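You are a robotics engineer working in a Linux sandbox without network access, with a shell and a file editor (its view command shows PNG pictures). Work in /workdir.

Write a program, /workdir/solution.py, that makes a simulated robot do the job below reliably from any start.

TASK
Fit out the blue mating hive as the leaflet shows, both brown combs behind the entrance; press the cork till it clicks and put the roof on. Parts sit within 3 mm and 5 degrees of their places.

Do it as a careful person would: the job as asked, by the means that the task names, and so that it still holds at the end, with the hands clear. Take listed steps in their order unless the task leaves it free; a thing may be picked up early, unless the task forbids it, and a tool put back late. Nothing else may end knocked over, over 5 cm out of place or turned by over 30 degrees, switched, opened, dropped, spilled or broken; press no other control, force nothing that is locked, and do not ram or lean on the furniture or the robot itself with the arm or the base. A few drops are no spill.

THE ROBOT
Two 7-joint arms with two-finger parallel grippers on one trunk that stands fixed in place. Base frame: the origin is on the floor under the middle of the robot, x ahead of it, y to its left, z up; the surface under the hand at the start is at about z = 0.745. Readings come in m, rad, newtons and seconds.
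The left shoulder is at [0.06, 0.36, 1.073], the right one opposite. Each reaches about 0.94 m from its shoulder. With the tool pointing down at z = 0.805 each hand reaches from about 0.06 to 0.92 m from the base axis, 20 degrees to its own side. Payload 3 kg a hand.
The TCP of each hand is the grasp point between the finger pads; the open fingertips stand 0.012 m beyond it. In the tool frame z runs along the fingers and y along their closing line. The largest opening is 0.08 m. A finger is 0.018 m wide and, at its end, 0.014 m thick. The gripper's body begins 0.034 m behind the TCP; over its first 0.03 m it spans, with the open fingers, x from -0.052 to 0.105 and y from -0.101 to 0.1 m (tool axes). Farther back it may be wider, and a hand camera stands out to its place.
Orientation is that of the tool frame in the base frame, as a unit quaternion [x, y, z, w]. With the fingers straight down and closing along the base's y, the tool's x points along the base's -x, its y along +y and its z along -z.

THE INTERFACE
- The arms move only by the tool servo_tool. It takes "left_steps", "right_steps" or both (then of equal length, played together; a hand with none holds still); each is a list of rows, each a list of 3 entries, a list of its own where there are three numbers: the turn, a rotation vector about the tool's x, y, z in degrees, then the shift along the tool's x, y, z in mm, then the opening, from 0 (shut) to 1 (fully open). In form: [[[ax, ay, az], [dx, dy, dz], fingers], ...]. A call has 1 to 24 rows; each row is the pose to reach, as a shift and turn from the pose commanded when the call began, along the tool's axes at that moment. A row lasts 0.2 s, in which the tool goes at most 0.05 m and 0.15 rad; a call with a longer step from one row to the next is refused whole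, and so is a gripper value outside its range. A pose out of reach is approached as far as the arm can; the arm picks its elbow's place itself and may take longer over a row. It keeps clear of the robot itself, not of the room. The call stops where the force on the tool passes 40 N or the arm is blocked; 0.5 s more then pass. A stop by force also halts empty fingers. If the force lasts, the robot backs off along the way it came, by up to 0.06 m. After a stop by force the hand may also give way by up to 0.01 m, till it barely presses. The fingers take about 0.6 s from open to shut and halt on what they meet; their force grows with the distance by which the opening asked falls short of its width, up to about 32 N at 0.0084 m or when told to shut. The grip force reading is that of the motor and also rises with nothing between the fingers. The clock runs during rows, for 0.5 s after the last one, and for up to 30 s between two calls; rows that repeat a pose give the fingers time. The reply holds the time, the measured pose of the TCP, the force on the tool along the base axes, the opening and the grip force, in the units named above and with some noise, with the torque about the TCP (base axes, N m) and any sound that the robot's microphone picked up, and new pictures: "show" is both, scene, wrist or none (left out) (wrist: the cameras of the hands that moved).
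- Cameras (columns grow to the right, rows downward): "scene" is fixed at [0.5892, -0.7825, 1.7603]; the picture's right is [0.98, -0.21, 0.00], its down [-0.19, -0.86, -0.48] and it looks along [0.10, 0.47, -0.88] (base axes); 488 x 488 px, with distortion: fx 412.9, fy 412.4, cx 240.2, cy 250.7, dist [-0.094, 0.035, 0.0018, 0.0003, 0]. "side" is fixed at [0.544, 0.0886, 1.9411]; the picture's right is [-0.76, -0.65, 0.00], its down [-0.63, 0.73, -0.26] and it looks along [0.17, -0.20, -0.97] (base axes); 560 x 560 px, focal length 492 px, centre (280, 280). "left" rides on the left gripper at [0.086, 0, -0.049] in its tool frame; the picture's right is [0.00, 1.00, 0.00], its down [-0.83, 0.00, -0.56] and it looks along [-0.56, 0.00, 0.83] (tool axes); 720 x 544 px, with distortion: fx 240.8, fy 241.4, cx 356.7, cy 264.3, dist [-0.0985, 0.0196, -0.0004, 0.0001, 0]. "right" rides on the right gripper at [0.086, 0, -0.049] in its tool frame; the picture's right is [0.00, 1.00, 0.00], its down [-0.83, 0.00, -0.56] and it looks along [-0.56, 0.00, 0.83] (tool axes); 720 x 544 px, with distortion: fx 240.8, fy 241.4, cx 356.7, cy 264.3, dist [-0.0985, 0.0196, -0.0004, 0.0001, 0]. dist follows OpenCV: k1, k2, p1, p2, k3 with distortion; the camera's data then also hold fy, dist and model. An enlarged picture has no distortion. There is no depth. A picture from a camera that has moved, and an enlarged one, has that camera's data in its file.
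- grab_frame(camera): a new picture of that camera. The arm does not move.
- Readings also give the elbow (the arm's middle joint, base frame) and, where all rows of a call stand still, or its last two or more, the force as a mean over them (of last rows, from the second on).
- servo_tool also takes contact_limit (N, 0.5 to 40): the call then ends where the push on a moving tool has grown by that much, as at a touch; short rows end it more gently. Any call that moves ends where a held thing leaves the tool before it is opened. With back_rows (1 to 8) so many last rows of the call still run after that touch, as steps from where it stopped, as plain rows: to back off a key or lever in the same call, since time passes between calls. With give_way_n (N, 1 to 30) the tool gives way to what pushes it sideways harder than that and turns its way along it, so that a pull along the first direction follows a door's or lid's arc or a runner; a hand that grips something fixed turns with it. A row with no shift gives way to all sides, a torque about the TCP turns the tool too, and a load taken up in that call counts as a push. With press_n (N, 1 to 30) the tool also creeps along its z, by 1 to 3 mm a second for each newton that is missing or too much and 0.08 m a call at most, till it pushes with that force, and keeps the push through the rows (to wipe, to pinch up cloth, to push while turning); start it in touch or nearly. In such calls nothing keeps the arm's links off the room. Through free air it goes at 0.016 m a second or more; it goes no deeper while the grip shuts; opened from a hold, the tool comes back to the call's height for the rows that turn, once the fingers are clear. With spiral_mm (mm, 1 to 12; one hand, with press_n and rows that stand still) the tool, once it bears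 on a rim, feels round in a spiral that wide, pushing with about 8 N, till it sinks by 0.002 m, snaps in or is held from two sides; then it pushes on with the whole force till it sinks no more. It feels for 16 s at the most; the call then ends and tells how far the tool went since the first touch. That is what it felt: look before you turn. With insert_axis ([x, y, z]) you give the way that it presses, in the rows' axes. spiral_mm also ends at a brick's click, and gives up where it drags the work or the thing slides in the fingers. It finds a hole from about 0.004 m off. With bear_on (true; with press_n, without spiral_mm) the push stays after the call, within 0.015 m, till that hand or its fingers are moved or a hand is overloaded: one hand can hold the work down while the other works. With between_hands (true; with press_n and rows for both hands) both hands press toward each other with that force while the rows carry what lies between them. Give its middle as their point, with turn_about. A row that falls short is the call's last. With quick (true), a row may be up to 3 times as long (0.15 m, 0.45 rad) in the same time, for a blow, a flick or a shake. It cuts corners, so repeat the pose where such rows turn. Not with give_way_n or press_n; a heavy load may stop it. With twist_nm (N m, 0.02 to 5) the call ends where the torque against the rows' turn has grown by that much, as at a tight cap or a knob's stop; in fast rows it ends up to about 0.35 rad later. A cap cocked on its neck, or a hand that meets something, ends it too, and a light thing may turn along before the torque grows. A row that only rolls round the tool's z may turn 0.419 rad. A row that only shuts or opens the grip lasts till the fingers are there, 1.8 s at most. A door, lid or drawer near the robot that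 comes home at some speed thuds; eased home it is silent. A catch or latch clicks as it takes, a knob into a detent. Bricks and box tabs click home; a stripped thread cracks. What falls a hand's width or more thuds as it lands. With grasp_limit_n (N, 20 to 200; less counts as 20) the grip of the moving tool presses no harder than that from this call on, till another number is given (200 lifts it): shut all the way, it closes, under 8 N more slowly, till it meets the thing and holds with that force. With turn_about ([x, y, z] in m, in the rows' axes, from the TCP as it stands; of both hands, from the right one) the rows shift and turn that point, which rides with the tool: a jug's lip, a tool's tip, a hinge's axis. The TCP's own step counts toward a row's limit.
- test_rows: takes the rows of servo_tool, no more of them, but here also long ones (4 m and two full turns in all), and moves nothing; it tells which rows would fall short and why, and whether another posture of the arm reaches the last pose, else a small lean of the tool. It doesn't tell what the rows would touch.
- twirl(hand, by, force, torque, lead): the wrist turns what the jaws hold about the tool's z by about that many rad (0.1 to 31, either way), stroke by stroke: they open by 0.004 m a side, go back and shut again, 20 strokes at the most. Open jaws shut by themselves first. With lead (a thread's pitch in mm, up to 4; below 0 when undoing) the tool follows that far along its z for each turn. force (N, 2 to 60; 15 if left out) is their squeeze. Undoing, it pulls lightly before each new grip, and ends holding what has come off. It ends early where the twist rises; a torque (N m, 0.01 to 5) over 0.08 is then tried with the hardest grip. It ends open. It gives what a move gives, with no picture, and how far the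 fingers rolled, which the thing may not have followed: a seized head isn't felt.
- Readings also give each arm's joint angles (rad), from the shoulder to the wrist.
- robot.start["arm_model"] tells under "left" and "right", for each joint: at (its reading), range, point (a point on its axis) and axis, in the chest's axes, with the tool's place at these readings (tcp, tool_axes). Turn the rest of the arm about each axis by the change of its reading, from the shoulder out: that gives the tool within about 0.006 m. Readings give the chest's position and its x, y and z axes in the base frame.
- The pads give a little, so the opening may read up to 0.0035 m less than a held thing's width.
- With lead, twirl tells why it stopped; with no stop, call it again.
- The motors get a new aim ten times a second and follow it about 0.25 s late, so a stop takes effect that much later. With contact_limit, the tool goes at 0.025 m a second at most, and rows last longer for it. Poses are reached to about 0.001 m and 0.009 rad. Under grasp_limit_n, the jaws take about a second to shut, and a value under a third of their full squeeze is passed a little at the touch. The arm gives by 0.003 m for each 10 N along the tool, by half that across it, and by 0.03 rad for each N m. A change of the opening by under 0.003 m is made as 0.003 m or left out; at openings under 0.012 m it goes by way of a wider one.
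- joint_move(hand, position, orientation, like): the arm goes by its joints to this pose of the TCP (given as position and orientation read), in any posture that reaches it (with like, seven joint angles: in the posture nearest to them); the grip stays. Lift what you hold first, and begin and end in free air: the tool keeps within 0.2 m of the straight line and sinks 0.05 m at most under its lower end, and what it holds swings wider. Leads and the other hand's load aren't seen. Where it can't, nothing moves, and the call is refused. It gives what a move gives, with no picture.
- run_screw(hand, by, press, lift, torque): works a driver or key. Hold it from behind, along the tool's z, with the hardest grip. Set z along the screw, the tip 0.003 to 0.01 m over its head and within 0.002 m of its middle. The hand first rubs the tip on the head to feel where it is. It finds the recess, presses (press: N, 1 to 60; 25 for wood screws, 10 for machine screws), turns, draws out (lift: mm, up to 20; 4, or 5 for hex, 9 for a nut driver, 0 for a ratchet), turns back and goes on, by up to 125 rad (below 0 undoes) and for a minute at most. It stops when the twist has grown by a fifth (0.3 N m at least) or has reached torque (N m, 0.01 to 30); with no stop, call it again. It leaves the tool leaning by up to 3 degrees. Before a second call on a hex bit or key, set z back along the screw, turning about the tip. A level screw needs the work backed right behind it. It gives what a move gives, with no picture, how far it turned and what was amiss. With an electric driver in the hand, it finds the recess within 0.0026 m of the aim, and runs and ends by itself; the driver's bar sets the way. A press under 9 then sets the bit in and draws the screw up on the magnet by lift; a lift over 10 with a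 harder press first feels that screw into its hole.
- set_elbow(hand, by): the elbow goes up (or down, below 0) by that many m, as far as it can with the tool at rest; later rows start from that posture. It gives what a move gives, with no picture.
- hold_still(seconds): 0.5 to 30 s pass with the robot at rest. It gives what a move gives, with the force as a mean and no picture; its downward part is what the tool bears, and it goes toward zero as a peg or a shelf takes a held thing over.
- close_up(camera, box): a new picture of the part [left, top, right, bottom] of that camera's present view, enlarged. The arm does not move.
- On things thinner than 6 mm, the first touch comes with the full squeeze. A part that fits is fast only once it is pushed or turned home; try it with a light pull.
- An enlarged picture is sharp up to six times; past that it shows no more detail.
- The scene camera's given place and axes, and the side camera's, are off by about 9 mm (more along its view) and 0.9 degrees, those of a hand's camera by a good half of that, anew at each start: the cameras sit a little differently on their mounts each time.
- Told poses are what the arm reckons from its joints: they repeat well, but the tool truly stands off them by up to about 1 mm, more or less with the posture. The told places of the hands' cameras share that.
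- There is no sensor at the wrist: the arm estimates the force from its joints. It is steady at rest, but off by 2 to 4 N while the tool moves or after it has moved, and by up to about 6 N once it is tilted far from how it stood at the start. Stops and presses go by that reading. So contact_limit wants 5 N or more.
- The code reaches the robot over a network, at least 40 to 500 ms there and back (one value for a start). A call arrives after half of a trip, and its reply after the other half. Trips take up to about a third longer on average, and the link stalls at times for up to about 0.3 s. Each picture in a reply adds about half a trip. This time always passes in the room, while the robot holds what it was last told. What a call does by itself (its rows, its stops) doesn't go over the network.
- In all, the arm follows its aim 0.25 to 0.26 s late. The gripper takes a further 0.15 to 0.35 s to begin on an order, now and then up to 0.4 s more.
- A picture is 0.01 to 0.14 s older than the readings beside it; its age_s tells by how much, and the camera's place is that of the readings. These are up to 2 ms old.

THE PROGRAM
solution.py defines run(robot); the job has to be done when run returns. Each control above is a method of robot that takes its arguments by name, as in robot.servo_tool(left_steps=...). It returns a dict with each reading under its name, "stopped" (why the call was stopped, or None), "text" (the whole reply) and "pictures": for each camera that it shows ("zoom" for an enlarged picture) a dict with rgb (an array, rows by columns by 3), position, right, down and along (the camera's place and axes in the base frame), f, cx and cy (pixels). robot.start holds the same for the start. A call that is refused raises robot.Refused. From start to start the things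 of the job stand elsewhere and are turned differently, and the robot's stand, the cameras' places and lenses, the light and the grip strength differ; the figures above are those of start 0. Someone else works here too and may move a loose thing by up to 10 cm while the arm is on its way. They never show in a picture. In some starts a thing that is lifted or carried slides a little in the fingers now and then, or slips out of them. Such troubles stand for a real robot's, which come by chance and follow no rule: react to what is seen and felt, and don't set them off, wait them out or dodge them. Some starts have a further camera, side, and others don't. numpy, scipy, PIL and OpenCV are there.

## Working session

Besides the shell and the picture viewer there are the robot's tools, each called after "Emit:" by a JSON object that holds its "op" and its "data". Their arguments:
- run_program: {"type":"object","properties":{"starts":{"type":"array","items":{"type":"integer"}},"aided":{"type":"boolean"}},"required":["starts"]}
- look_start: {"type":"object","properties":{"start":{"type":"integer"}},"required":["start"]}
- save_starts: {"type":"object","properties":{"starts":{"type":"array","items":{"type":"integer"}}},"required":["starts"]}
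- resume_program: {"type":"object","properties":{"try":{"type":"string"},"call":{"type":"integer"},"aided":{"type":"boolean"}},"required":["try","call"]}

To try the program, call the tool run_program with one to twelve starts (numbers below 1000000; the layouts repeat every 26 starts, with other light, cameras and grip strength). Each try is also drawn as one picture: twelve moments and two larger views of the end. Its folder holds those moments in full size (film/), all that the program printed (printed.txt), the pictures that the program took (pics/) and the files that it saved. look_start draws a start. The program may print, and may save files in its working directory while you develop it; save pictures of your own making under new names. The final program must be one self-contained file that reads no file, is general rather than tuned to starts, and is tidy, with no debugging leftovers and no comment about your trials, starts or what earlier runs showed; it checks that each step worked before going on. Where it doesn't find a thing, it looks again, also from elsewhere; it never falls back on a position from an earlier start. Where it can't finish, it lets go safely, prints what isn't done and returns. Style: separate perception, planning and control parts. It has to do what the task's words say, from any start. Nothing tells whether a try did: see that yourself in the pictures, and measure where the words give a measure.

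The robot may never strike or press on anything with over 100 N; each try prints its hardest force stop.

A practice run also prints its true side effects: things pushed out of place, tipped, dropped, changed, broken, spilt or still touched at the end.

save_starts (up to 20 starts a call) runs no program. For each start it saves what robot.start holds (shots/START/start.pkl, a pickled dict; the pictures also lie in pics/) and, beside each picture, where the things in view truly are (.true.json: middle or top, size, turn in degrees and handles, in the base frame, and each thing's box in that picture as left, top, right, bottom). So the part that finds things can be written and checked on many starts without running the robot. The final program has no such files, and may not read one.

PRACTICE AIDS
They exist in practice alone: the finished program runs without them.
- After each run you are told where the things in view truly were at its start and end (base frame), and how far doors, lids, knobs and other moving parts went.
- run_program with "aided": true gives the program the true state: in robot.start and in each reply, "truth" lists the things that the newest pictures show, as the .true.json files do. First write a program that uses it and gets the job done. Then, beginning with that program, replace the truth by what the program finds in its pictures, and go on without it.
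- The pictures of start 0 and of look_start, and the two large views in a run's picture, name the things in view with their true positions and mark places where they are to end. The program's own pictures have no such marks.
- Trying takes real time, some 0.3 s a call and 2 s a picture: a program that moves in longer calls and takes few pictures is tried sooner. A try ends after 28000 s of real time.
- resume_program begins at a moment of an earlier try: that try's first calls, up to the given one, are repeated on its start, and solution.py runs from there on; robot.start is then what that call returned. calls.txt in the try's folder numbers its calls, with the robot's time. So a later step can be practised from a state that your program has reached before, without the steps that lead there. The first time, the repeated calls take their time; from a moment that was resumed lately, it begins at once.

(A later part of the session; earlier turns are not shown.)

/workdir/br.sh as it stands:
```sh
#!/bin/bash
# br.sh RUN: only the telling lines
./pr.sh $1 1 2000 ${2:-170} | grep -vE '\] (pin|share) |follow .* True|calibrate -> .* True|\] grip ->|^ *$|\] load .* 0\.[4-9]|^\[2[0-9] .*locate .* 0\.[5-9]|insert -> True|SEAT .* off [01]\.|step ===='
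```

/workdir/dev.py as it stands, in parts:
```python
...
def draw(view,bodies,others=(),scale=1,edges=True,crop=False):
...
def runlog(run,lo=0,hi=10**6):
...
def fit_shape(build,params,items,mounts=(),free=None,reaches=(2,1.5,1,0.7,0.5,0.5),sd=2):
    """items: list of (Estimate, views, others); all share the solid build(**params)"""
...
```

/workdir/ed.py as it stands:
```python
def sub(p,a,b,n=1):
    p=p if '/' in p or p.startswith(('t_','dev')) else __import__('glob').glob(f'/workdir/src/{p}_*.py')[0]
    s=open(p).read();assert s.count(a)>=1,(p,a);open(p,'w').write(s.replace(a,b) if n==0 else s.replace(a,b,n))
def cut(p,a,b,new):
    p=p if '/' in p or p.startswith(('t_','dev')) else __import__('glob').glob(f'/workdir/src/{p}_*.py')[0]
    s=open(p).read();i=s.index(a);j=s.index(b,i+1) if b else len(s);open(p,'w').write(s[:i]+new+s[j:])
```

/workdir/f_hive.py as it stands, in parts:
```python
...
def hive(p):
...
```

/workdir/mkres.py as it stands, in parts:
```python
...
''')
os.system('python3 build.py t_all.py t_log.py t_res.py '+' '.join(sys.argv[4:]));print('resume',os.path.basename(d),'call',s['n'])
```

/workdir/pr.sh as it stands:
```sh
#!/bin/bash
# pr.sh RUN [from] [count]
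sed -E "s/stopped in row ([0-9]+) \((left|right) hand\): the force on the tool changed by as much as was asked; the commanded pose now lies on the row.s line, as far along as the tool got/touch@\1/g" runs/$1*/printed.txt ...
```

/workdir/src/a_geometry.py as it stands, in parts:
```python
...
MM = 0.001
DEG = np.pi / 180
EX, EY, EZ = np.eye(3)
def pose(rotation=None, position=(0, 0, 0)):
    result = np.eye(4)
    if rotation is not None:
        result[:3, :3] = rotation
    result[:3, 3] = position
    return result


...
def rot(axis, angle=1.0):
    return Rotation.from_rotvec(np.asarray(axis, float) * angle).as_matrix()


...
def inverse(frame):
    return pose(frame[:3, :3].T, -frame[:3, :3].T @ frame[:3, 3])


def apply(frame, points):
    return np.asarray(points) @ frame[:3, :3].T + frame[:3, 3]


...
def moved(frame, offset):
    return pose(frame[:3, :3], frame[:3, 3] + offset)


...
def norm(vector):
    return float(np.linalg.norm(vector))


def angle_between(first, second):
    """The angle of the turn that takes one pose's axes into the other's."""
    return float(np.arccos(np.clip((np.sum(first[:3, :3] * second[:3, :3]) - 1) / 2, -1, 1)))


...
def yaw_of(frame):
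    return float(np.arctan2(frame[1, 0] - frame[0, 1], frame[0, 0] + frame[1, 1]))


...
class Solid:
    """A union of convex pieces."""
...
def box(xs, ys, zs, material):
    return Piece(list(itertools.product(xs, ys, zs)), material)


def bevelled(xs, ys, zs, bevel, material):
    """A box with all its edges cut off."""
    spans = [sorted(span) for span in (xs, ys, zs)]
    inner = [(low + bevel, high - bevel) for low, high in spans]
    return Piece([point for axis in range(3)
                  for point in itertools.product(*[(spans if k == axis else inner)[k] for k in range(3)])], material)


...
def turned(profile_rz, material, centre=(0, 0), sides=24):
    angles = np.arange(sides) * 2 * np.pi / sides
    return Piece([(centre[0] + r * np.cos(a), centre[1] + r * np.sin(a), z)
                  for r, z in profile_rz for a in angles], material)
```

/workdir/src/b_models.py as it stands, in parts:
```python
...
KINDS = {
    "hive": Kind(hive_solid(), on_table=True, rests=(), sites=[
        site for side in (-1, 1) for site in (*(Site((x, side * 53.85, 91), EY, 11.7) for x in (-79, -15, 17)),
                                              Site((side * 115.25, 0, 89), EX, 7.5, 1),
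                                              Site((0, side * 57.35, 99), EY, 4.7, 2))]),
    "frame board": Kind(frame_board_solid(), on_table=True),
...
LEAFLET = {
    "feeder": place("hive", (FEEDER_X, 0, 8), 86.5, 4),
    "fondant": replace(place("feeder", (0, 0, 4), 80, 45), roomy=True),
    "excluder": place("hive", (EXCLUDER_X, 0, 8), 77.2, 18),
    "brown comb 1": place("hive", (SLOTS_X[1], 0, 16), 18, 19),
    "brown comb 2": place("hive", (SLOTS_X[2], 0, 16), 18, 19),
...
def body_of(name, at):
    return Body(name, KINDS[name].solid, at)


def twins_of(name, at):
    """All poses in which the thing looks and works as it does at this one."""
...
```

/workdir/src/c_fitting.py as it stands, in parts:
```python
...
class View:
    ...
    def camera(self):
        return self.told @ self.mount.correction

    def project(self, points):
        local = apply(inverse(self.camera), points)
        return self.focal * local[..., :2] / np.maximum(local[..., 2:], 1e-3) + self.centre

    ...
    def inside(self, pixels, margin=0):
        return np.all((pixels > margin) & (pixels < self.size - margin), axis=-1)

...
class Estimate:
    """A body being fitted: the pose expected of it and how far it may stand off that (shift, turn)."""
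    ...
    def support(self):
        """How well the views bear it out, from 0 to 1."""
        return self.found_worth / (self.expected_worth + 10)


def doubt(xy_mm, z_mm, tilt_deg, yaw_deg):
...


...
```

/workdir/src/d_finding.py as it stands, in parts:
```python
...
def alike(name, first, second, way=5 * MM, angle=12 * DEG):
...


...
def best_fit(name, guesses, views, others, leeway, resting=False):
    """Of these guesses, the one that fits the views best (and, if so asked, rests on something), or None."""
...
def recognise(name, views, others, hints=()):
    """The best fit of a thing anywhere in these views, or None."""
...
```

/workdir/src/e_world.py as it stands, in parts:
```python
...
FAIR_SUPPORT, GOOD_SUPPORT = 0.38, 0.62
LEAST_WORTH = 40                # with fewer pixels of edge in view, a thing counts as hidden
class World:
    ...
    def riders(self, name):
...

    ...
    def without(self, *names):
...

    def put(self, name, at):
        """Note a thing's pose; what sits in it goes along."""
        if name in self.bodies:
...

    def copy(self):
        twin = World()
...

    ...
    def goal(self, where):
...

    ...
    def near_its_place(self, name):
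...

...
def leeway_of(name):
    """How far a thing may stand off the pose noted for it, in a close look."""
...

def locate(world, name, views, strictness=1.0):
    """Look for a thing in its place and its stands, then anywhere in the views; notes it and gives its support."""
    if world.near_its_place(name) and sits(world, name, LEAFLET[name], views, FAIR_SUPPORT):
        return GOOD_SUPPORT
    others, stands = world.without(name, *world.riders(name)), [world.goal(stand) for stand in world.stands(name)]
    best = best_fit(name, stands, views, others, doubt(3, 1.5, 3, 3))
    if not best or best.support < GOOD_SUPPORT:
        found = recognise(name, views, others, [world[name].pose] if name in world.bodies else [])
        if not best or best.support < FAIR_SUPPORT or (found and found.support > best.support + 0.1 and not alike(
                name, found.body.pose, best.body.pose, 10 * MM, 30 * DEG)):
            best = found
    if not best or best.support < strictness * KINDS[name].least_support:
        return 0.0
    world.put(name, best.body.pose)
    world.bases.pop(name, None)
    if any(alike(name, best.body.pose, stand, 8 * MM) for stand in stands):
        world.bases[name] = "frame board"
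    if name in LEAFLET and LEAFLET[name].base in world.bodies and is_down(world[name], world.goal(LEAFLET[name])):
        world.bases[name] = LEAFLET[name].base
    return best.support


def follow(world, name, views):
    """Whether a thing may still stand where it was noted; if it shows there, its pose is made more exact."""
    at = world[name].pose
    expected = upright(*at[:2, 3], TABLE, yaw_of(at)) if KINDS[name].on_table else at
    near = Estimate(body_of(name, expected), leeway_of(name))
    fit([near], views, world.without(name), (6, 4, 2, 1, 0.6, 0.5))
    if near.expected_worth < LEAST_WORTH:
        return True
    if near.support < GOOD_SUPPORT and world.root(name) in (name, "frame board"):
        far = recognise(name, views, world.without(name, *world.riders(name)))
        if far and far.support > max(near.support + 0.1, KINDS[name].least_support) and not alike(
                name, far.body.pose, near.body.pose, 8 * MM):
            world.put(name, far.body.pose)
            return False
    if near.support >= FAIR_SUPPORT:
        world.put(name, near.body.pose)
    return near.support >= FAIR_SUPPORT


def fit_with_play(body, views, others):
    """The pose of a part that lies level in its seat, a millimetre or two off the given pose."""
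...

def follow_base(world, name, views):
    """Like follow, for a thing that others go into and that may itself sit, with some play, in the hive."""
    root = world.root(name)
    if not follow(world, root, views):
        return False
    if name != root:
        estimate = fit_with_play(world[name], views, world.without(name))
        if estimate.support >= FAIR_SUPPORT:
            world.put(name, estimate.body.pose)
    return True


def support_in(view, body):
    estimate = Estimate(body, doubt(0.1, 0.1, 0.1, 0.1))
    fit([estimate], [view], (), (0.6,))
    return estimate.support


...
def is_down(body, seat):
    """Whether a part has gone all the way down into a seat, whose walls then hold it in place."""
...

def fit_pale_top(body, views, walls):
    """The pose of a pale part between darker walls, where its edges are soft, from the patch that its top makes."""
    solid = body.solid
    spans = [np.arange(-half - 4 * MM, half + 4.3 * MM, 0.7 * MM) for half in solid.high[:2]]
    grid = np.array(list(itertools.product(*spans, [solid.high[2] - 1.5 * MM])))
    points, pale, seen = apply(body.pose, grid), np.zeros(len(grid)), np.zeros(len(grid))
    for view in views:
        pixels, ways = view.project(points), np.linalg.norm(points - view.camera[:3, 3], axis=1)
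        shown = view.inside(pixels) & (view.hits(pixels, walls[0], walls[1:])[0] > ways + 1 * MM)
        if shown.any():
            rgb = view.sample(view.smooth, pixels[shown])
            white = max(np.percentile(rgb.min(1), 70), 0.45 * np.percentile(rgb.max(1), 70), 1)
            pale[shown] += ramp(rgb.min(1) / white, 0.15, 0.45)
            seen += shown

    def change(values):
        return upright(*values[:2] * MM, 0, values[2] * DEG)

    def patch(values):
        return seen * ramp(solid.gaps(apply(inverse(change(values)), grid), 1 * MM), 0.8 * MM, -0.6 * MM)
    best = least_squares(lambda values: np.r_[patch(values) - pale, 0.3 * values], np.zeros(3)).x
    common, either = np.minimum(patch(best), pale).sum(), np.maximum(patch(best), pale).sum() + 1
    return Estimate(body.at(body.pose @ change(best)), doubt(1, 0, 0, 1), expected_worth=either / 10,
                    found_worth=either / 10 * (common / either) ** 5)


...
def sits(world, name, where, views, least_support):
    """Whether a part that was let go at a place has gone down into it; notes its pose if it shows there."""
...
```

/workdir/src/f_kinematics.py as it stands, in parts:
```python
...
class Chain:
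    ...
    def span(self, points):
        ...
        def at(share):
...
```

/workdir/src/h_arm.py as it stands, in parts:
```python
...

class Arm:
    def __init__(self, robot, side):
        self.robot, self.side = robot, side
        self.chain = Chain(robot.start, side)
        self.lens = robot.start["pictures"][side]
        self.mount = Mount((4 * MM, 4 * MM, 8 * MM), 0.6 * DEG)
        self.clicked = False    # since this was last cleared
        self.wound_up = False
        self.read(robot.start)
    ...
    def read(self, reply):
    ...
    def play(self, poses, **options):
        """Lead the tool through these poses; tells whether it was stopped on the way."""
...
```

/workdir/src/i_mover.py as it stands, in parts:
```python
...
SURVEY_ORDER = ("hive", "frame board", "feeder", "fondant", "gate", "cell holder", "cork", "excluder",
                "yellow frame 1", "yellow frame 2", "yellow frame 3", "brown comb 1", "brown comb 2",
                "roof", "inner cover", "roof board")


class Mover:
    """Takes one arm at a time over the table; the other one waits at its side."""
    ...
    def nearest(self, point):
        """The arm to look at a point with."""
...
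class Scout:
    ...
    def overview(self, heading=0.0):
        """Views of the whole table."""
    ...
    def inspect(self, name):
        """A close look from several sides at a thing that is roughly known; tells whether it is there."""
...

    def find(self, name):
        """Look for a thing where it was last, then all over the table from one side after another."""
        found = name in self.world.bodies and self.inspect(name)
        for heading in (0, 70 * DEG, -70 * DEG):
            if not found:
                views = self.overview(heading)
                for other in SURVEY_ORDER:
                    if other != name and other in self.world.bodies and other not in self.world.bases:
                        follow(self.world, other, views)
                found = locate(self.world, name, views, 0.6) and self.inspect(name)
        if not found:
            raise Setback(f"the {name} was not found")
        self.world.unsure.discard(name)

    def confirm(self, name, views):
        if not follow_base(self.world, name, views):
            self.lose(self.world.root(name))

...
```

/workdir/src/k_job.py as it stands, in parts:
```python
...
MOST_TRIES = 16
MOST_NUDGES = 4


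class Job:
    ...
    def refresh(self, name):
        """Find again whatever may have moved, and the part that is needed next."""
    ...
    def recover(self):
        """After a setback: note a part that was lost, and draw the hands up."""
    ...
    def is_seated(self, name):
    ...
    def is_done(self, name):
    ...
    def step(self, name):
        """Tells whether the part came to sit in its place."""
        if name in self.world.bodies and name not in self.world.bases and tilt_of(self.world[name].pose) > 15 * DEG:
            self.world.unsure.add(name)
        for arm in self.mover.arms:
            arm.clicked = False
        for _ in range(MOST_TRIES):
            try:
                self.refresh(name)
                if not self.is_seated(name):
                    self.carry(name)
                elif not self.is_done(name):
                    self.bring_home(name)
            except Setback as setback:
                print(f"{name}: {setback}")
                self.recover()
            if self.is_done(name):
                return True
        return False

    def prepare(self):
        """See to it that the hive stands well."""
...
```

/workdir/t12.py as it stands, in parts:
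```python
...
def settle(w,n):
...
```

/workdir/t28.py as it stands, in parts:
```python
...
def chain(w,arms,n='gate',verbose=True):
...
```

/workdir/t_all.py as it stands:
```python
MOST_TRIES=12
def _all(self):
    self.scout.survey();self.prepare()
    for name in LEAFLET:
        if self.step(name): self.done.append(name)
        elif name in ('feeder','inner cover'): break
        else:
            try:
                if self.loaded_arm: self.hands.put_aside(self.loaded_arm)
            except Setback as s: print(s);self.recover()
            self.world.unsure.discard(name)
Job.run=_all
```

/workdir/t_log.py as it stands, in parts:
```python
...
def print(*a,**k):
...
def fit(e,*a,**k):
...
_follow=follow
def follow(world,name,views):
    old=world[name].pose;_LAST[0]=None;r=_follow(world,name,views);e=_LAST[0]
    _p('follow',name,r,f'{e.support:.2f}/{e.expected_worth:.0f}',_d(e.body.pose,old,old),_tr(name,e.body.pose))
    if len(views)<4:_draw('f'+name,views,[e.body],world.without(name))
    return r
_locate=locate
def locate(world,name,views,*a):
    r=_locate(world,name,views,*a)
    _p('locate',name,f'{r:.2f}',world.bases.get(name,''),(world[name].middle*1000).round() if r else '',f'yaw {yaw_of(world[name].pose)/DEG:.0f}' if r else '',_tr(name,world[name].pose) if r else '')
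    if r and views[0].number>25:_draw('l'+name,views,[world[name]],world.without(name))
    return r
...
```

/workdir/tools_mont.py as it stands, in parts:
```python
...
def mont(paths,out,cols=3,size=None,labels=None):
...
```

View /workdir/v/m.png

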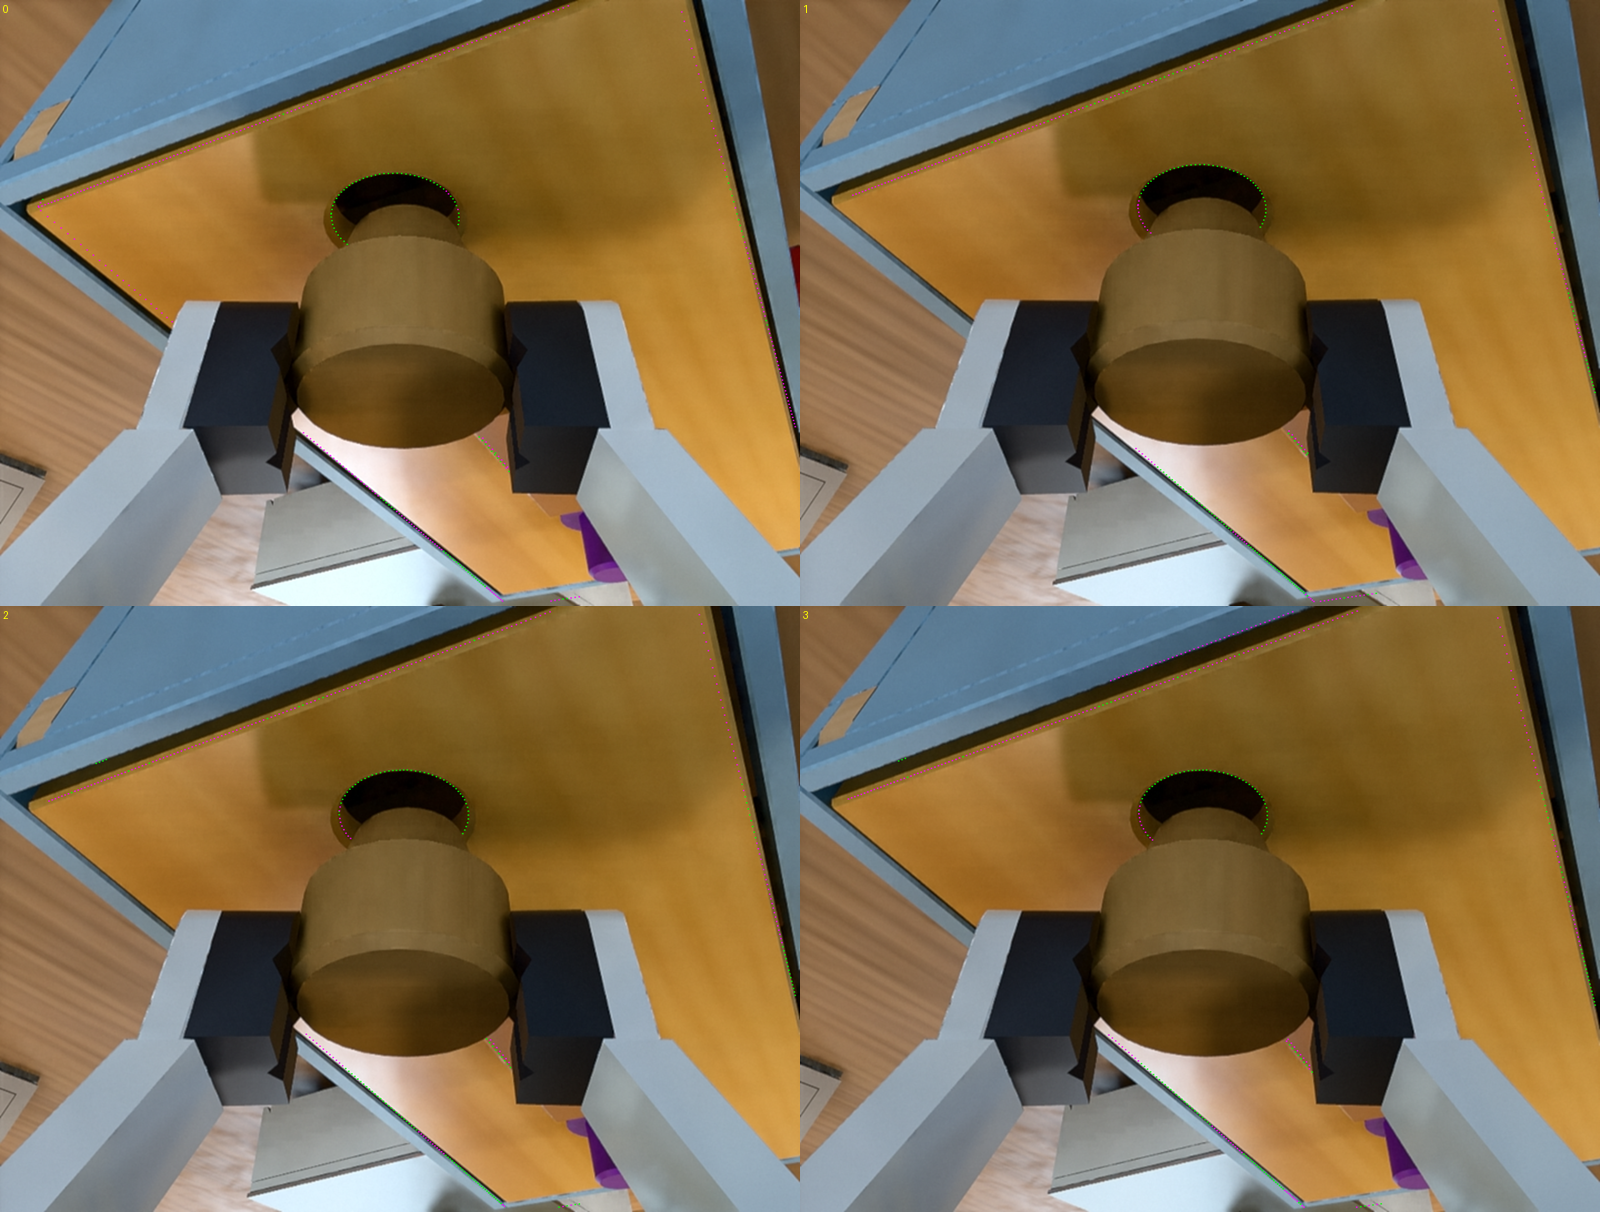

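```bash
cd /workdir; for d in runs/036_start*; do echo "$d: $(grep -a 'SEAT inner cover' $d/printed.txt | head -1 | cut -d' ' -f6-) || $(grep -a 'SEAT cork' $d/printed.txt | head -1| cut -d' ' -f5-)"; done; for s in 16 18 22 24; do echo "== $s"; ./br.sh 036_start$s 150 | grep -av "locate .* 0\.[5-9]\|from_table -> [lr] c=[0-4]\.\|reply touch" | head -40; done
```

```text
runs/036_start13: 0.83/554 off 0.9mm 1.6deg [-0.7  0.2 -0.7] [-0.6  1.4 -0.3]  || 0.93/580 off 4.3mm 1.0deg [-0.5  1.4  4.1] [ 1.  -0.  -2.1] 
runs/036_start14: 0.82/433 off 1.6mm 0.2deg [ 0.7 -0.5 -1.4] [0.1 0.  0.2]  || 
runs/036_start15: 0.84/495 off 1.1mm 0.1deg [-1.1  0.1 -0. ] [-0.   0.   0.1]  || 
runs/036_start16: 0.74/437 off 0.5mm 0.0deg [-0.3 -0.4 -0. ] [-0.  0.  0.]  || 0.94/575 off 1.1mm 0.0deg [ 0.7 -0.8  0. ] [-0.  -0.   1.6] 
runs/036_start17: 0.79/467 off 1.3mm 0.0deg [ 0.6 -1.1  0. ] [-0. -0.  0.]  || 0.95/530 off 0.3mm 0.0deg [ 0.3 -0.1  0. ] [ 0.   0.  -0.4] 
runs/036_start18: 0.75/467 off 0.4mm 0.1deg [ 0.1 -0.4 -0. ] [-0.   0.   0.1]  || 0.93/524 off 0.3mm 0.0deg [-0.2  0.2  0. ] [ 0.   0.  -0.4] 
runs/036_start19: 0.79/575 off 1.9mm 1.5deg [-1.9 -0.2 -1. ] [-0.5  1.4  0.1]  || 0.88/570 off 3.1mm 1.3deg [0.1 0.3 3.1] [0.4 1.2 0.3] 
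runs/036_start20: 0.83/530 off 1.5mm 1.3deg [-1.2 -0.9 -0.9] [-0.5  1.2 -0.1]  || 0.87/575 off 3.8mm 0.5deg [-0.6  1.   3.7] [ 0.4 -0.2 -2.1] 
runs/036_start21: 0.69/452 off 1.4mm 0.0deg [-1.2  0.6  0. ] [ 0.  0. -0.]  || 0.90/533 off 0.4mm 0.0deg [-0.1  0.4  0. ] [ 0.   0.  -0.2] 
runs/036_start22: 0.86/433 off 0.8mm 1.3deg [-0.8  0.6  0.1] [1.2 0.5 0.2]  || 0.86/559 off 1.3mm 0.0deg [ 0.6 -1.1  0. ] [0.  0.  0.3] 
runs/036_start23: 0.74/488 off 1.2mm 0.3deg [-1.1 -0.5 -0. ] [-0.   0.   0.3]  || 0.84/563 off 0.9mm 0.0deg [-0.5 -0.8  0. ] [-0.  0.  2.] 
runs/036_start24: 0.86/495 off 1.0mm 1.3deg [-0.6  1.   0.2] [0.7 1.1 0. ]  || 0.94/587 off 2.7mm 1.5deg [-0.3  0.1  2.7] [-1.5 -0.3  0.7] 
== 16
[53 745s] from_table -> r c=6.2 w=36 tcp=[0, 0, 63] lean=1 hd=-4 to feeder lean=0 hd=3
[69 803s] stroke fondant [-1.52 -2.56  0.  ] lean 20
[78 830s] stroke fondant [0.8  2.28 0.  ] lean 0
[87 856s] stroke fondant [ 0.13 -2.35 -0.  ] lean 20
[96 880s] stroke fondant [-0.36  2.3   0.  ] lean 0
[197 1264s] load yellow frame 2 0.38/376 [-0.1 -0.1 -0.1] [ 0.  -0.1 -0.1] 
[231 1398s] from_table -> r c=31.8 w=52 tcp=[-15, 8, 26] lean=17 hd=-62 to None lean=29 hd=3
[258 1512s] from_table -> r c=18.8 w=40 tcp=[0, 1, 42] lean=4 hd=94 to None lean=5 hd=45
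[284 1613s] from_table -> r c=9.4 w=40 tcp=[0, 1, 43] lean=34 hd=45 to frame board lean=30 hd=5
[360 1900s] follow cell holder False 0.37/486 [ 1.7 -1.5 -0.4] [-1.7 -1.7  0.1] 
cell holder: the cell holder is not where it was
[408 2086s]    reply None heard: snap F [-6.  -1.7 19.9] z 872.5
[410 2093s] press -> [False, True]
[410 2093s] from_table -> NONE
[410 2093s] drag roof
[410 2094s] stroke roof [-34.29   5.67   0.  ] lean 10
[423 2140s] from_table -> l c=6.7 w=16 tcp=[-1, 0, 58] lean=15 hd=-97 to hive lean=15 hd=-87
The hive is fitted out.
[447 2229s] end
== 18
[24 490s] slide r c=0.1 w=12 tcp=[-15, -54, 92] lean=0 hd=6 to None lean=0 hd=6 [ 0.69 -0.09] 6
[57 672s] from_table -> r c=7.2 w=36 tcp=[0, 0, 63] lean=0 hd=41 to feeder lean=2 hd=96
[73 732s] SEAT fondant 0.77/524 off 2.8mm 2.7deg [ 1.1 -2.6 -0. ] [0.  0.  1.2] 
[73 732s] stroke fondant [ 1.38 -2.43  0.  ] lean 10
[206 1165s] from_table -> r c=47.5 w=40 tcp=[0, 8, 42] lean=23 hd=-3 to None lean=25 hd=90
[220 1232s] load gate 0.00/0 [ 0.  0. -0.] [ 0.  0. -0.] 
[235 1291s] from_table -> l c=34.7 w=40 tcp=[0, 8, 14] lean=10 hd=-90 to None lean=10 hd=45
[262 1406s] from_table -> l c=25.8 w=40 tcp=[0, 4, 49] lean=34 hd=-134 to None lean=35 hd=-45
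gate: the gate has shifted in the fingers
[276 1485s] from_hand -> l c=33.6 w=40 tcp=[0, 4, 49] lean=34 hd=-45 to None lean=35 hd=-45
[295 1576s] from_table -> l c=25.0 w=40 tcp=[0, 4, 49] lean=34 hd=-45 to None lean=35 hd=-45
[321 1689s] from_table -> r c=13.0 w=40 tcp=[0, 2, 50] lean=49 hd=135 to frame board lean=15 hd=5
[341 1777s] insert -> False above seat [-0.3 -0.3 22.8] [-0.  -0.1  0.2] F [0.8 2.1 0.1]
[347 1788s] insert -> False above seat [-0.   0.1 20.7] [ 0.  -0.2 -0.3] F [ 2.   1.  -0.4]
[353 1803s] insert -> False above seat [ 0.2 -0.8 21.5] [-0.1  0.2  0.2] F [0.2 0.7 2.1]
[383 1919s] SEAT gate 0.73/330 off 2.1mm 0.0deg [-0.4 -2.   0. ] [-0. -0.  0.] 
[385 1925s] unwind left [ 1.14 -0.49 -0.65  2.74  0.73  0.18 -1.28]
[386 1928s] unwind -> [-0.43  0.19  0.    1.72  0.    1.24 -0.44]
[446 2140s]    reply None heard: snap F [-5.7 -2.9 19.6] z 873.8
[448 2145s] press -> [False, True]
[448 2146s] from_table -> NONE
[448 2146s] drag roof
[448 2146s] stroke roof [-87.57  10.9    0.  ] lean 30
[461 2200s] from_table -> l c=5.1 w=16 tcp=[-1, 0, 58] lean=15 hd=-93 to hive lean=15 hd=5
The hive is fitted out.
[486 2286s] end
== 22
[24 623s] slide r c=0.0 w=12 tcp=[-15, -54, 92] lean=0 hd=50 to None lean=0 hd=95 [ 0.71 -0.1 ] -85
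[67 824s] from_table -> r c=6.2 w=36 tcp=[0, 0, 63] lean=0 hd=3 to feeder lean=2 hd=5
[209 1343s] from_table -> r c=30.6 w=52 tcp=[17, 7, 26] lean=6 hd=27 to None lean=14 hd=35
[235 1443s] from_table -> r c=17.7 w=40 tcp=[0, 1, 42] lean=4 hd=-43 to None lean=5 hd=45
[261 1544s] from_table -> r c=9.4 w=40 tcp=[0, 1, 43] lean=33 hd=45 to frame board lean=30 hd=2
[334 1815s] follow cell holder False 0.06/643 [-1.8  1.2  0.2] [ 1.3 -0.2  0.3] 
cell holder: the cell holder is not where it was
[344 1852s] from_table -> NONE
[344 1866s] draw_out c=2.3 w=19 lean=6 hd=3
cell holder: the jaws missed the cell holder
[362 1933s] from_table -> NONE
[362 1954s] draw_out c=2.8 w=20 lean=24 hd=18
cell holder: the jaws missed the cell holder
[380 2026s] from_table -> NONE
[380 2050s] shove r c=5.1 o=0.08 at [ 642. -412.  772.] lean 6 hd 63 way [ 21. -11.   0.]
[397 2142s] from_table -> NONE
[397 2151s] draw_out c=2.6 w=24 lean=24 hd=33
[404 2196s] put_aside cell holder
[460 2447s]    reply None heard: snap F [-5.  -1.2 18.9] z 871.9
[462 2454s] press -> [False, True]
[462 2454s] from_table -> NONE
[462 2454s] drag roof
[462 2455s] stroke roof [-73.73   8.44   0.  ] lean 20
[475 2506s] from_table -> l c=5.1 w=16 tcp=[-1, 0, 58] lean=15 hd=-77 to hive lean=15 hd=-85
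The hive is fitted out.
[499 2599s] end
== 24
[57 737s] from_table -> r c=6.2 w=36 tcp=[0, 0, 63] lean=0 hd=5 to feeder lean=0 hd=43
[126 965s] load brown comb 2 0.36/182 [ 0.2  0.  -0.1] [-0.   0.1  0. ] 
[129 979s] insert -> False above seat [-0.8  1.9 23.8] [ 0.3 -0.2  0.1] F [ 0.4 -0.8 -0.4]
[132 985s] load brown comb 2 0.29/156 [-2.6  0.2 -0.5] [-0.1 -2.1  0.1] 
[135 998s] insert -> False above seat [-1.1  1.5 24. ] [ 0.4  0.2 -0. ] F [ 1.1 -1.3  0.3]
[138 1005s] load brown comb 2 0.35/150 [-0.4  0.1 -1. ] [ 0.  -1.   0.3] 
[141 1019s] insert -> False above seat [-0.2 -0.5 23.4] [-0.2 -0.4  0.2] F [ 1.6 -0.4 -0.5]
[147 1037s] insert -> False above seat [-0.3  2.2 23.3] [ 0.2 -0.2 -0.1] F [-0.1 -1.   0.1]
[162 1077s]    reply stopped in row 5 (right hand): the held thing left the tool; the commanded pose is now the measured one stopped in row 5 (right h
yellow frame 1: the right arm did not get there: stopped in row 5 (right hand): the held thing left the tool; the commanded pose is now the measured o
[174 1106s]    reply stopped in row 6 (right hand): the held thing left the tool; the commanded pose is now the measured one stopped in row 6 (right h
yellow frame 1: the right arm did not get there: stopped in row 6 (right hand): the held thing left the tool; the commanded pose is now the measured o
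[179 1118s] from_table -> r c=5.9 w=18 tcp=[0, -2, 80] lean=15 hd=6 to hive lean=15 hd=44
[198 1172s] SEAT yellow frame 1 0.21/88 off 2.2mm 0.1deg [-0.4  2.2  0. ] [-0.  -0.  -0.1] 
[236 1304s] from_table -> r c=8.2 w=16 tcp=[0, -12, 50] lean=3 hd=-175 to hive lean=0 hd=44
[321 1606s] SEAT cork 0.94/587 off 2.7mm 1.5deg [-0.3  0.1  2.7] [-1.5 -0.3  0.7] 
[325 1621s] SEAT cork 0.89/1718 off 2.3mm 1.5deg [-0.5 -0.3  2.3] [-1.5 -0.1 -0. ] 
[329 1640s] SEAT cork 0.88/996 off 2.0mm 1.4deg [-0.2 -0.6  2. ] [-1.2 -0.6 -2.2] 
[335 1663s]    reply None heard: snap F [-7.9 -6.4 31.2] z 871.6
[337 1670s] press -> [False, True]
The hive is fitted out.
[361 1751s] end
```

```bash
cd /workdir; cp -r src /tmp/src_bak5; cat ed.py; grep -n "def span" -A6 src/f_kinematics.py; grep -n "def way_into_reach" -A14 src/g*.py; grep -n "REACH" src/*.py | head -20; grep -n "def upright" -A4 src/a_geometry.py;  grep -n "def yaw_of" -A4 src/a_geometry.py; grep -n "class Body" -A22 src/a_geometry.py
```

```text
def sub(p,a,b,n=1):
    p=p if '/' in p or p.startswith(('t_','dev')) else __import__('glob').glob(f'/workdir/src/{p}_*.py')[0]
    s=open(p).read();assert s.count(a)>=1,(p,a);open(p,'w').write(s.replace(a,b) if n==0 else s.replace(a,b,n))
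def cut(p,a,b,new):
    p=p if '/' in p or p.startswith(('t_','dev')) else __import__('glob').glob(f'/workdir/src/{p}_*.py')[0]
    s=open(p).read();i=s.index(a);j=s.index(b,i+1) if b else len(s);open(p,'w').write(s[:i]+new+s[j:])
47:    def span(self, points):
48-        return np.linalg.norm((points - self.shoulder)[..., :2], axis=-1)
49-
50-    def twist(self, tools):
51-        """How far the wrist's last joint stands off the middle of its range."""
52-        return wrap(heading_of(tools) - self.bearing(tools[..., :3, 3]) - self.middle_twist)
53-
src/g3_pushes.py:35:def way_into_reach(arms, body, least=0.0):
src/g3_pushes.py-36-    """The arm nearest to a thing, and the way toward it that brings the thing into easy reach."""
src/g3_pushes.py-37-    arm = min(arms, key=lambda arm: arm.chain.span(body.middle))
src/g3_pushes.py-38-    return arm, -rot(EZ, arm.chain.bearing(body.middle)) @ EX * max(arm.chain.span(body.middle) - EASY_SPAN, least)
src/g3_pushes.py-39-
src/g3_pushes.py-40-
src/g3_pushes.py-41-def slides_freely(world, name, way):
src/g3_pushes.py-42-    body = world[name]
src/g3_pushes.py-43-    path = poses_at(moved(body.pose, EZ * 3 * MM), np.linspace(0.1, 1, 10)[:, None] * way)
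src/g3_pushes.py-44-    points = apply_all(path, body.solid.skin(body.solid.radius / 8))
src/g3_pushes.py-45-    return least_gap(points, world.without(name, *world.riders(name))) > 0
src/g3_pushes.py-46-
src/g3_pushes.py-47-
src/g3_pushes.py-48-def headings_of(world):
src/g3_pushes.py-49-    """Directions all round, among them those along and across the rack."""
83:def upright(x, y, z, yaw):
84-    return pose(rot(EZ, yaw), (x, y, z))
85-
86-
87-def align(first, second):
79:def yaw_of(frame):
80-    return float(np.arctan2(frame[1, 0] - frame[0, 1], frame[0, 0] + frame[1, 1]))
81-
82-
83-def upright(x, y, z, yaw):
165:class Body:
166-    """A solid at a pose."""
167-    name: str
168-    solid: Solid
169-    pose: np.ndarray
170-
171-    @property
172-    def middle(self):
173-        return apply(self.pose, self.solid.centre)
174-
175-    @property
176-    def corners(self):
177-        return apply(self.pose, self.solid.points)
178-
179-    def at(self, new_pose):
180-        return Body(self.name, self.solid, new_pose)
181-
182-
183-def cast(origin, directions, bodies):
184-    """First hits of unit rays: their length, the normal and material there, and the body's index."""
185-    count = len(directions)
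186-    length, normal = np.full(count, np.inf), np.zeros((count, 3))
187-    material, owner = np.full(count, "", object), np.full(count, -1)
```

```bash
cd /workdir; python3 - <<'E'
from ed import *
cut('e','def locate(world','def follow(world','''def search(world, name, views, hints=(), decoys=()):
    """The best fit of a thing anywhere in the views, judged with the parts that sit in it; or None."""
    found = recognise(name, views, [*world.without(name, *world.riders(name)), *decoys], hints)
    if found and world.riders(name):
        laden = world.copy()
        laden.put(name, found.body.pose)
        fit([found], views, laden.without(name), (3, 1.5, 0.8, 0.6))
    return found


def locate(world, name, views, strictness=1.0, decoys=()):
    """Look for a thing in its place and its stands, then anywhere in the views; notes it and gives its support."""
    noted = [world[name].pose] if name in world.bodies else []
    if world.near_its_place(name) and sits(world, name, LEAFLET[name], views, FAIR_SUPPORT):
        return GOOD_SUPPORT
    stands = [world.goal(stand) for stand in world.stands(name)]
    likely = stands + noted if world.near_its_place(name) or world.riders(name) else stands
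    best = best_fit(name, likely, views, world.without(name), leeway_of(name))
    if best and (best.support < FAIR_SUPPORT or best.found_worth < LEAST_WORTH):
        best = None
    if not best or best.support < GOOD_SUPPORT:
        found = search(world, name, views, noted, decoys)
        if not best or (found and found.support > best.support + 0.1 and not alike(
                name, found.body.pose, best.body.pose, 10 * MM, 30 * DEG)):
            best = found
    if not best or best.support < strictness * KINDS[name].least_support:
        return 0.0
    world.put(name, best.body.pose)
    world.bases.pop(name, None)
    if any(alike(name, best.body.pose, stand, 8 * MM) for stand in stands):
        world.bases[name] = "frame board"
    elif world.near_its_place(name):
        settle(world, name, LEAFLET[name])
    return best.support


''')
sub('e','''        far = recognise(name, views, world.without(name, *world.riders(name)))
        if far and far.support > max(near.support + 0.1, KINDS[name].least_support) and not alike(
                name, far.body.pose, near.body.pose, 8 * MM):
''','''        far = search(world, name, views)
        if (far and far.support > max(near.support + 0.1, KINDS[name].least_support)
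                and far.found_worth > near.found_worth and not alike(name, far.body.pose, near.body.pose, 8 * MM)):
''')
cut('e','def follow_base(','def support_in(','''def follow_base(world, name, views):
    """Like follow, for a thing that others go into and that may itself sit, with some play, in the hive."""
    root = world.root(name)
    there = follow(world, root, views)
    if name != root:
        estimate = fit_with_play(world[name], views, world.without(name))
        if estimate.support >= FAIR_SUPPORT and (there or estimate.found_worth > LEAST_WORTH):
            world.put(name, estimate.body.pose)
            return True
    return there


''')
sub('e','''def fit_pale_top(''','''def settle(world, name, where):
    """Note whether a part is down in a place; if so it lies level there, off its seat only by its play."""
    body, seat = world[name], world.goal(where)
    world.bases.pop(name, None)
    if is_down(body, seat):
        twin = min(twins_of(name, seat), key=lambda twin: angle_between(twin, body.pose))
        level = body.at(twin @ pose(rot(EZ, yaw_of(inverse(twin) @ body.pose))))
        world.put(name, moved(level.pose, (body.middle - level.middle) * (1, 1, 0)))
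        world.bases[name] = where.base


def fit_pale_top(''')
sub('e','''    world.bases.pop(name, None)
    if is_down(estimate.body, world.goal(where)):
        world.bases[name] = where.base
    return name in world.bases''','''    settle(world, name, where)
    return name in world.bases''')
sub('h','''class Arm:''','''class NotFound(Setback):
    """A search of the whole table came to nothing."""


class Arm:''')
cut('i','    def find(self, name):','    def confirm(','''    def check_sightings(self, name, views):
        """Go and look where the views seem to show a thing, the likeliest spot first; tells whether it is found."""
        decoys = []
        while len(decoys) < MOST_DECOYS and locate(self.world, name, views, 0.6, decoys):
            body = self.world[name]
            if self.mover.nearest(body.middle).chain.span(body.middle) < FARTHEST and self.inspect(name):
                return True
            decoys.append(replace(body, name="decoy"))
        return False

    def find(self, name):
        """Look for a thing where it was last, then all over the table from one side after another."""
        found = name in self.world.bodies and self.inspect(name)
        for heading in (0, 70 * DEG, -70 * DEG):
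            if not found:
                views = self.overview(heading)
                for other in SURVEY_ORDER:
                    if other != name and other in self.world.bodies and other not in self.world.bases:
                        follow(self.world, other, views)
                found = self.check_sightings(name, views)
        if not found:
            raise NotFound(f"the {name} was not found")
        self.world.unsure.discard(name)

''')
sub('i','''"roof", "inner cover", "roof board")
''','''"roof", "inner cover", "roof board")
MOST_DECOYS = 2     # spots of one overview that get a close look
FARTHEST = 1.0      # m from a shoulder
''')
sub('k','''        for _ in range(MOST_TRIES):
            try:
                self.refresh(name)
                if not self.is_seated(name):''','''        searches = 0
        for _ in range(MOST_TRIES):
            try:
                self.refresh(name)
                if not self.is_seated(name):''')
sub('k','''                print(f"{name}: {setback}")
                self.recover()
            if self.is_done(name):
                return True
        return False
''','''                print(f"{name}: {setback}")
                searches += isinstance(setback, NotFound)
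                self.recover()
            if self.is_done(name) or searches >= MOST_SEARCHES:
                break
        return self.is_done(name)
''')
sub('k','MOST_NUDGES = 4\n','MOST_SEARCHES = 2\nMOST_NUDGES = 4\n')
sub('t_all.py',"elif name in ('feeder','inner cover'): break","elif name in ('feeder','inner cover') or 'hive' in self.world.unsure: break")
E
cat > t35.py <<'E'
from dev import *
def build(hx=113,hy=53.5,t=6,r1=6.1,r2=11,x1=-47,x2=85,a=-10,b=45,w=7,h=20,bv=2):
    holes=[turned([(radius,t-1),(radius,t+.02)],"hole",(x,0)) for x,radius in((x1,r1),(x2,r2))]
    return Solid([box((-hx,hx),(-hy,hy),(0,t),"amber"),bevelled((a,b),(-w,w),(t-.1,h),bv,"handle"),*holes])
P=dict(hx=113,hy=53.5,t=6,r1=6.1,r2=11,x1=-47,x2=85,a=-10,b=45,w=7,h=20,bv=2)
items=[];keep=[]
import re
for s in (13,16,17,18,21,22,23,24):
    txt=open(f'runs/036_start{s}/printed.txt',errors='ignore').read()
    a=int(re.search(r'\[(\d+) \d+s\] SEAT inner cover',txt)[1]);b=int(re.search(r'\[(\d+) \d+s\] step =+ roof',txt)[1])
    V,ms=runlog(f'036_start{s}',a,b)
    for n,v in V.items():
        w=v.world
        if 'inner cover' not in w.bodies: continue
        seat=w.goal(LEAFLET['inner cover'])
        if norm(v.camera[:3,3]-seat[:3,3])>.25 or not v.inside(v.project(apply(seat,np.array([[-.047,0,.006],[.085,0,.006]])))).any(): continue
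        h=Estimate(w['hive'],leeway_of('hive'));fit([h],[v],w.without('hive'),(4,2,1,.6));w.put('hive',h.body.pose)
        e=fit_with_play(body_of('inner cover',w.goal(LEAFLET['inner cover'])),[v],w.without('inner cover'))
        if e.support>.5: items.append((Estimate(e.body,doubt(2,.5,.1,1)),[v],w.without('inner cover')));print(s,n,f'{e.support:.2f}',end='; ')
print(len(items))
P2=fit_shape(build,P,items,free=[k for k in P if k not in('t','x1')])
for e,v,o in items: fit([e],v,o,(1,.6));print(f'{e.support:.2f}',end=' ')
mont([draw(v[0],[e.body],o,2) for e,v,o in items[:6]],'v/m.png',3,620)
E
rm v/m.png; python3 t35.py
```

```text
13 334 0.61; 13 344 0.82; 13 350 0.88; 13 360 0.82; 13 366 0.73; 13 368 0.58; 13 370 0.80; 13 372 0.62; 13 374 0.84; 13 376 0.92; 13 378 0.89; 13 384 0.92; 13 390 0.81; 13 396 0.79; 13 398 0.66; 13 400 0.79; 13 402 0.62; 13 404 0.81; 13 406 0.92; 13 408 0.92; 13 414 0.83; 13 420 0.84; 13 426 0.90; 13 428 0.69; 13 430 0.79; 13 432 0.68; 13 434 0.83; 13 436 0.92; 13 438 0.92; 13 444 0.82; 13 450 0.92; 13 452 0.72; 13 454 0.72; 13 456 0.63; 13 458 0.77; 13 460 0.93; 13 462 0.87; 13 468 0.79; 13 474 0.91; 13 476 0.77; 13 478 0.71; 13 480 0.64; 13 482 0.85; 13 484 0.91; 13 486 0.90; 13 492 0.83; 13 498 0.92; 13 500 0.79; 16 356 0.73; 16 380 0.83; 16 387 0.87; 16 397 0.77; 16 403 0.75; 16 405 0.69; 17 296 0.78; 17 306 0.87; 17 312 0.93; 17 322 0.97; 17 328 0.94; 17 330 0.83; 18 407 0.75; 18 418 0.82; 18 425 0.95; 18 435 0.87; 18 441 0.95; 18 443 0.85; 21 321 0.69; 21 332 0.74; 21 339 0.72; 21 349 0.92; 21 355 0.93; 21 357 0.86; 22 332 0.75; 22 432 0.67; 22 439 0.84; 22 449 0.76; 22 455 0.78; 22 457 0.54; 23 332 0.74; 23 344 0.87; 23 351 0.83; 23 362 0.79; 23 369 0.70; 23 371 0.76; 24 284 0.71; 24 296 0.77; 24 303 0.79; 24 314 0.77; 24 321 0.75; 24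 323 0.69; 24 325 0.83; 24 327 0.68; 24 329 0.78; 24 331 0.72; 94
hx=112.36(0.07), hy=53.39(0.03), r1=6.04(0.02), r2=10.84(0.01), x2=83.96(0.07), a=-10.11(0.04), b=44.78(0.05), w=6.97(0.01), h=19.92(0.02), bv=2.00(0.01)
0.60 0.82 0.89 0.83 0.83 0.66 0.91 0.60 0.87 0.90 0.87 0.89 0.89 0.89 0.78 0.91 0.62 0.90 0.92 0.89 0.76 0.79 0.92 0.80 0.92 0.66 0.91 0.93 0.92 0.78 0.86 0.80 0.88 0.63 0.91 0.91 0.89 0.76 0.94 0.76 0.90 0.69 0.92 0.93 0.91 0.83 0.93 0.82 0.82 0.78 0.85 0.90 0.74 0.70 0.69 0.90 0.94 0.88 0.97 0.84 0.81 0.85 0.93 0.93 0.92 0.85 0.64 0.77 0.72 0.92 0.93 0.89 0.83 0.79 0.84 0.80 0.83 0.54 0.80 0.78 0.82 0.81 0.67 0.76 0.78 0.73 0.79 0.86 0.77 0.77 0.89 0.68 0.83 0.81 
```

View /workdir/v/m.png

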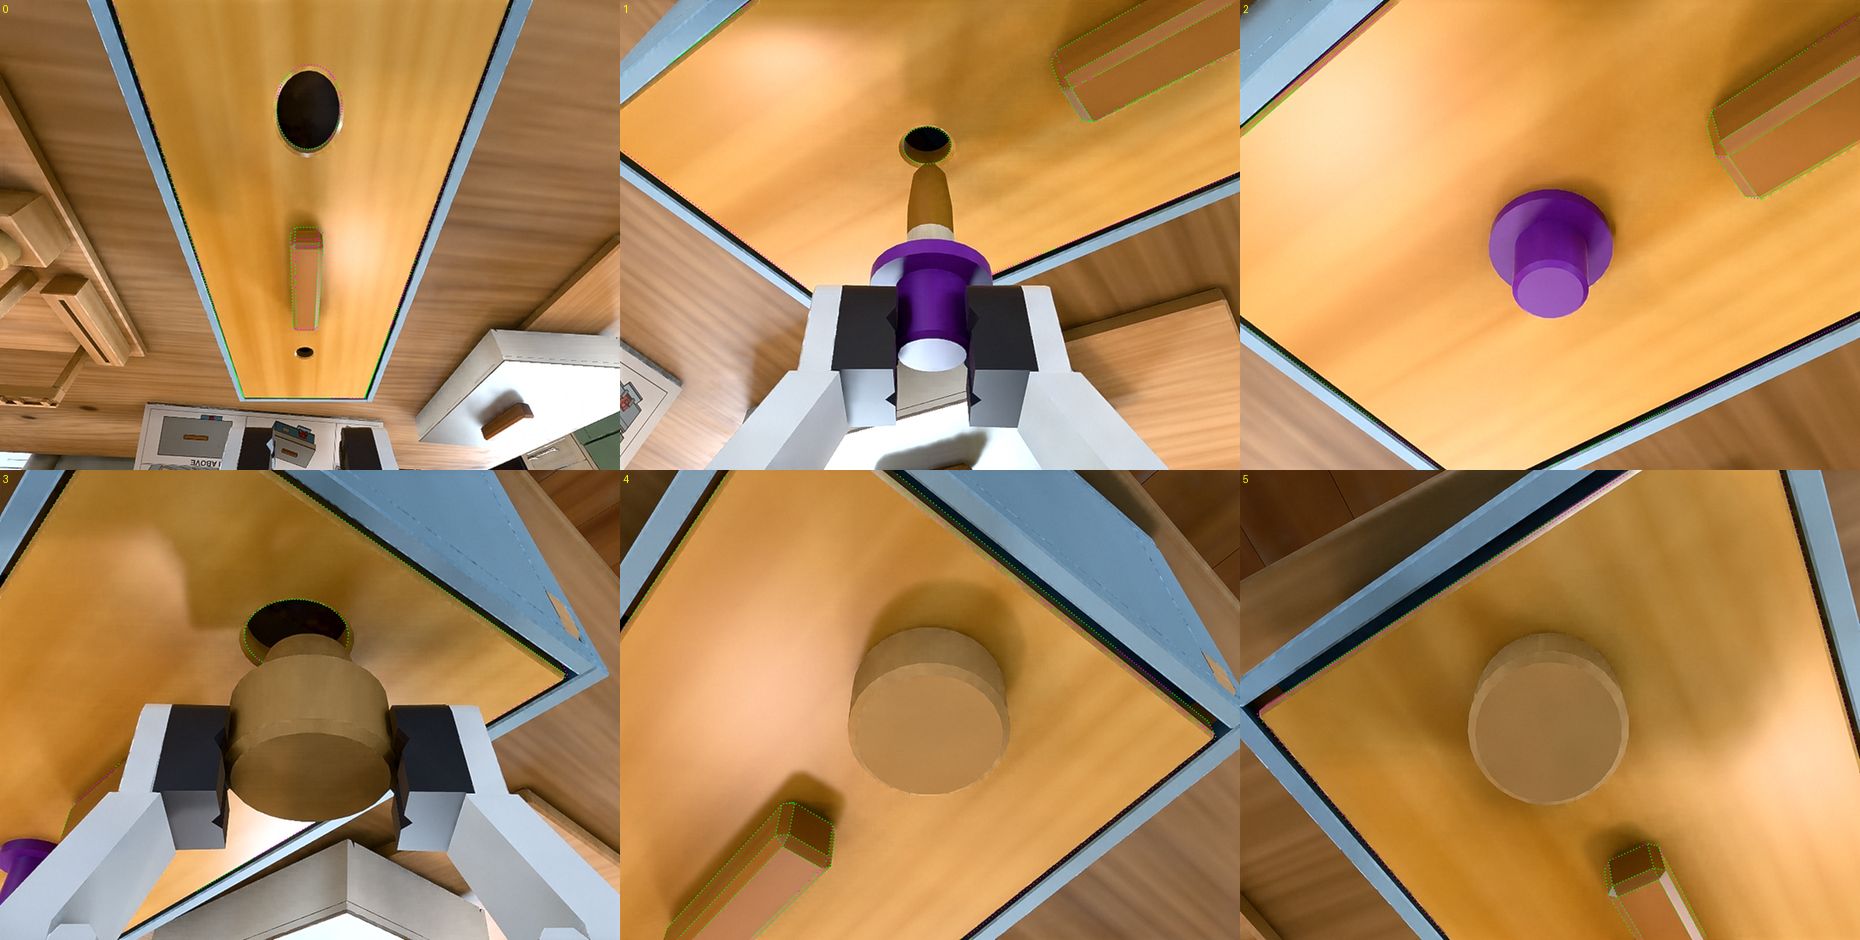

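```bash
cd /workdir; sed -i 's/^P=dict(hx=113,hy=53.5,t=6,r1=6.1,r2=11,/P=dict(hx=113,hy=53.5,t=6,r1=6.9,r2=12,/; s/for s in (13,16/for s in (16/; s/for e,v,o in items\[:6\]/for e,v,o in [items[i] for i in (0,1,3,6,7,9)]/; s/,end=.; .)$/,end="; ") if 0 else 0/' t35.py; rm v/m.png; python3 t35.py
```

```text
46
hx=113.03(0.09), hy=53.61(0.04), r1=6.00(0.02), r2=11.74(0.03), x2=84.26(0.09), a=-10.16(0.05), b=45.02(0.08), w=6.99(0.01), h=19.90(0.03), bv=2.00(0.01)
0.76 0.81 0.86 0.87 0.75 0.76 0.64 0.88 0.92 0.96 0.89 0.85 0.70 0.79 0.94 0.93 0.95 0.86 0.67 0.81 0.75 0.92 0.94 0.89 0.71 0.80 0.85 0.84 0.83 0.57 0.72 0.85 0.86 0.85 0.68 0.72 0.71 0.81 0.78 0.90 0.78 0.72 0.84 0.69 0.83 0.75 
```

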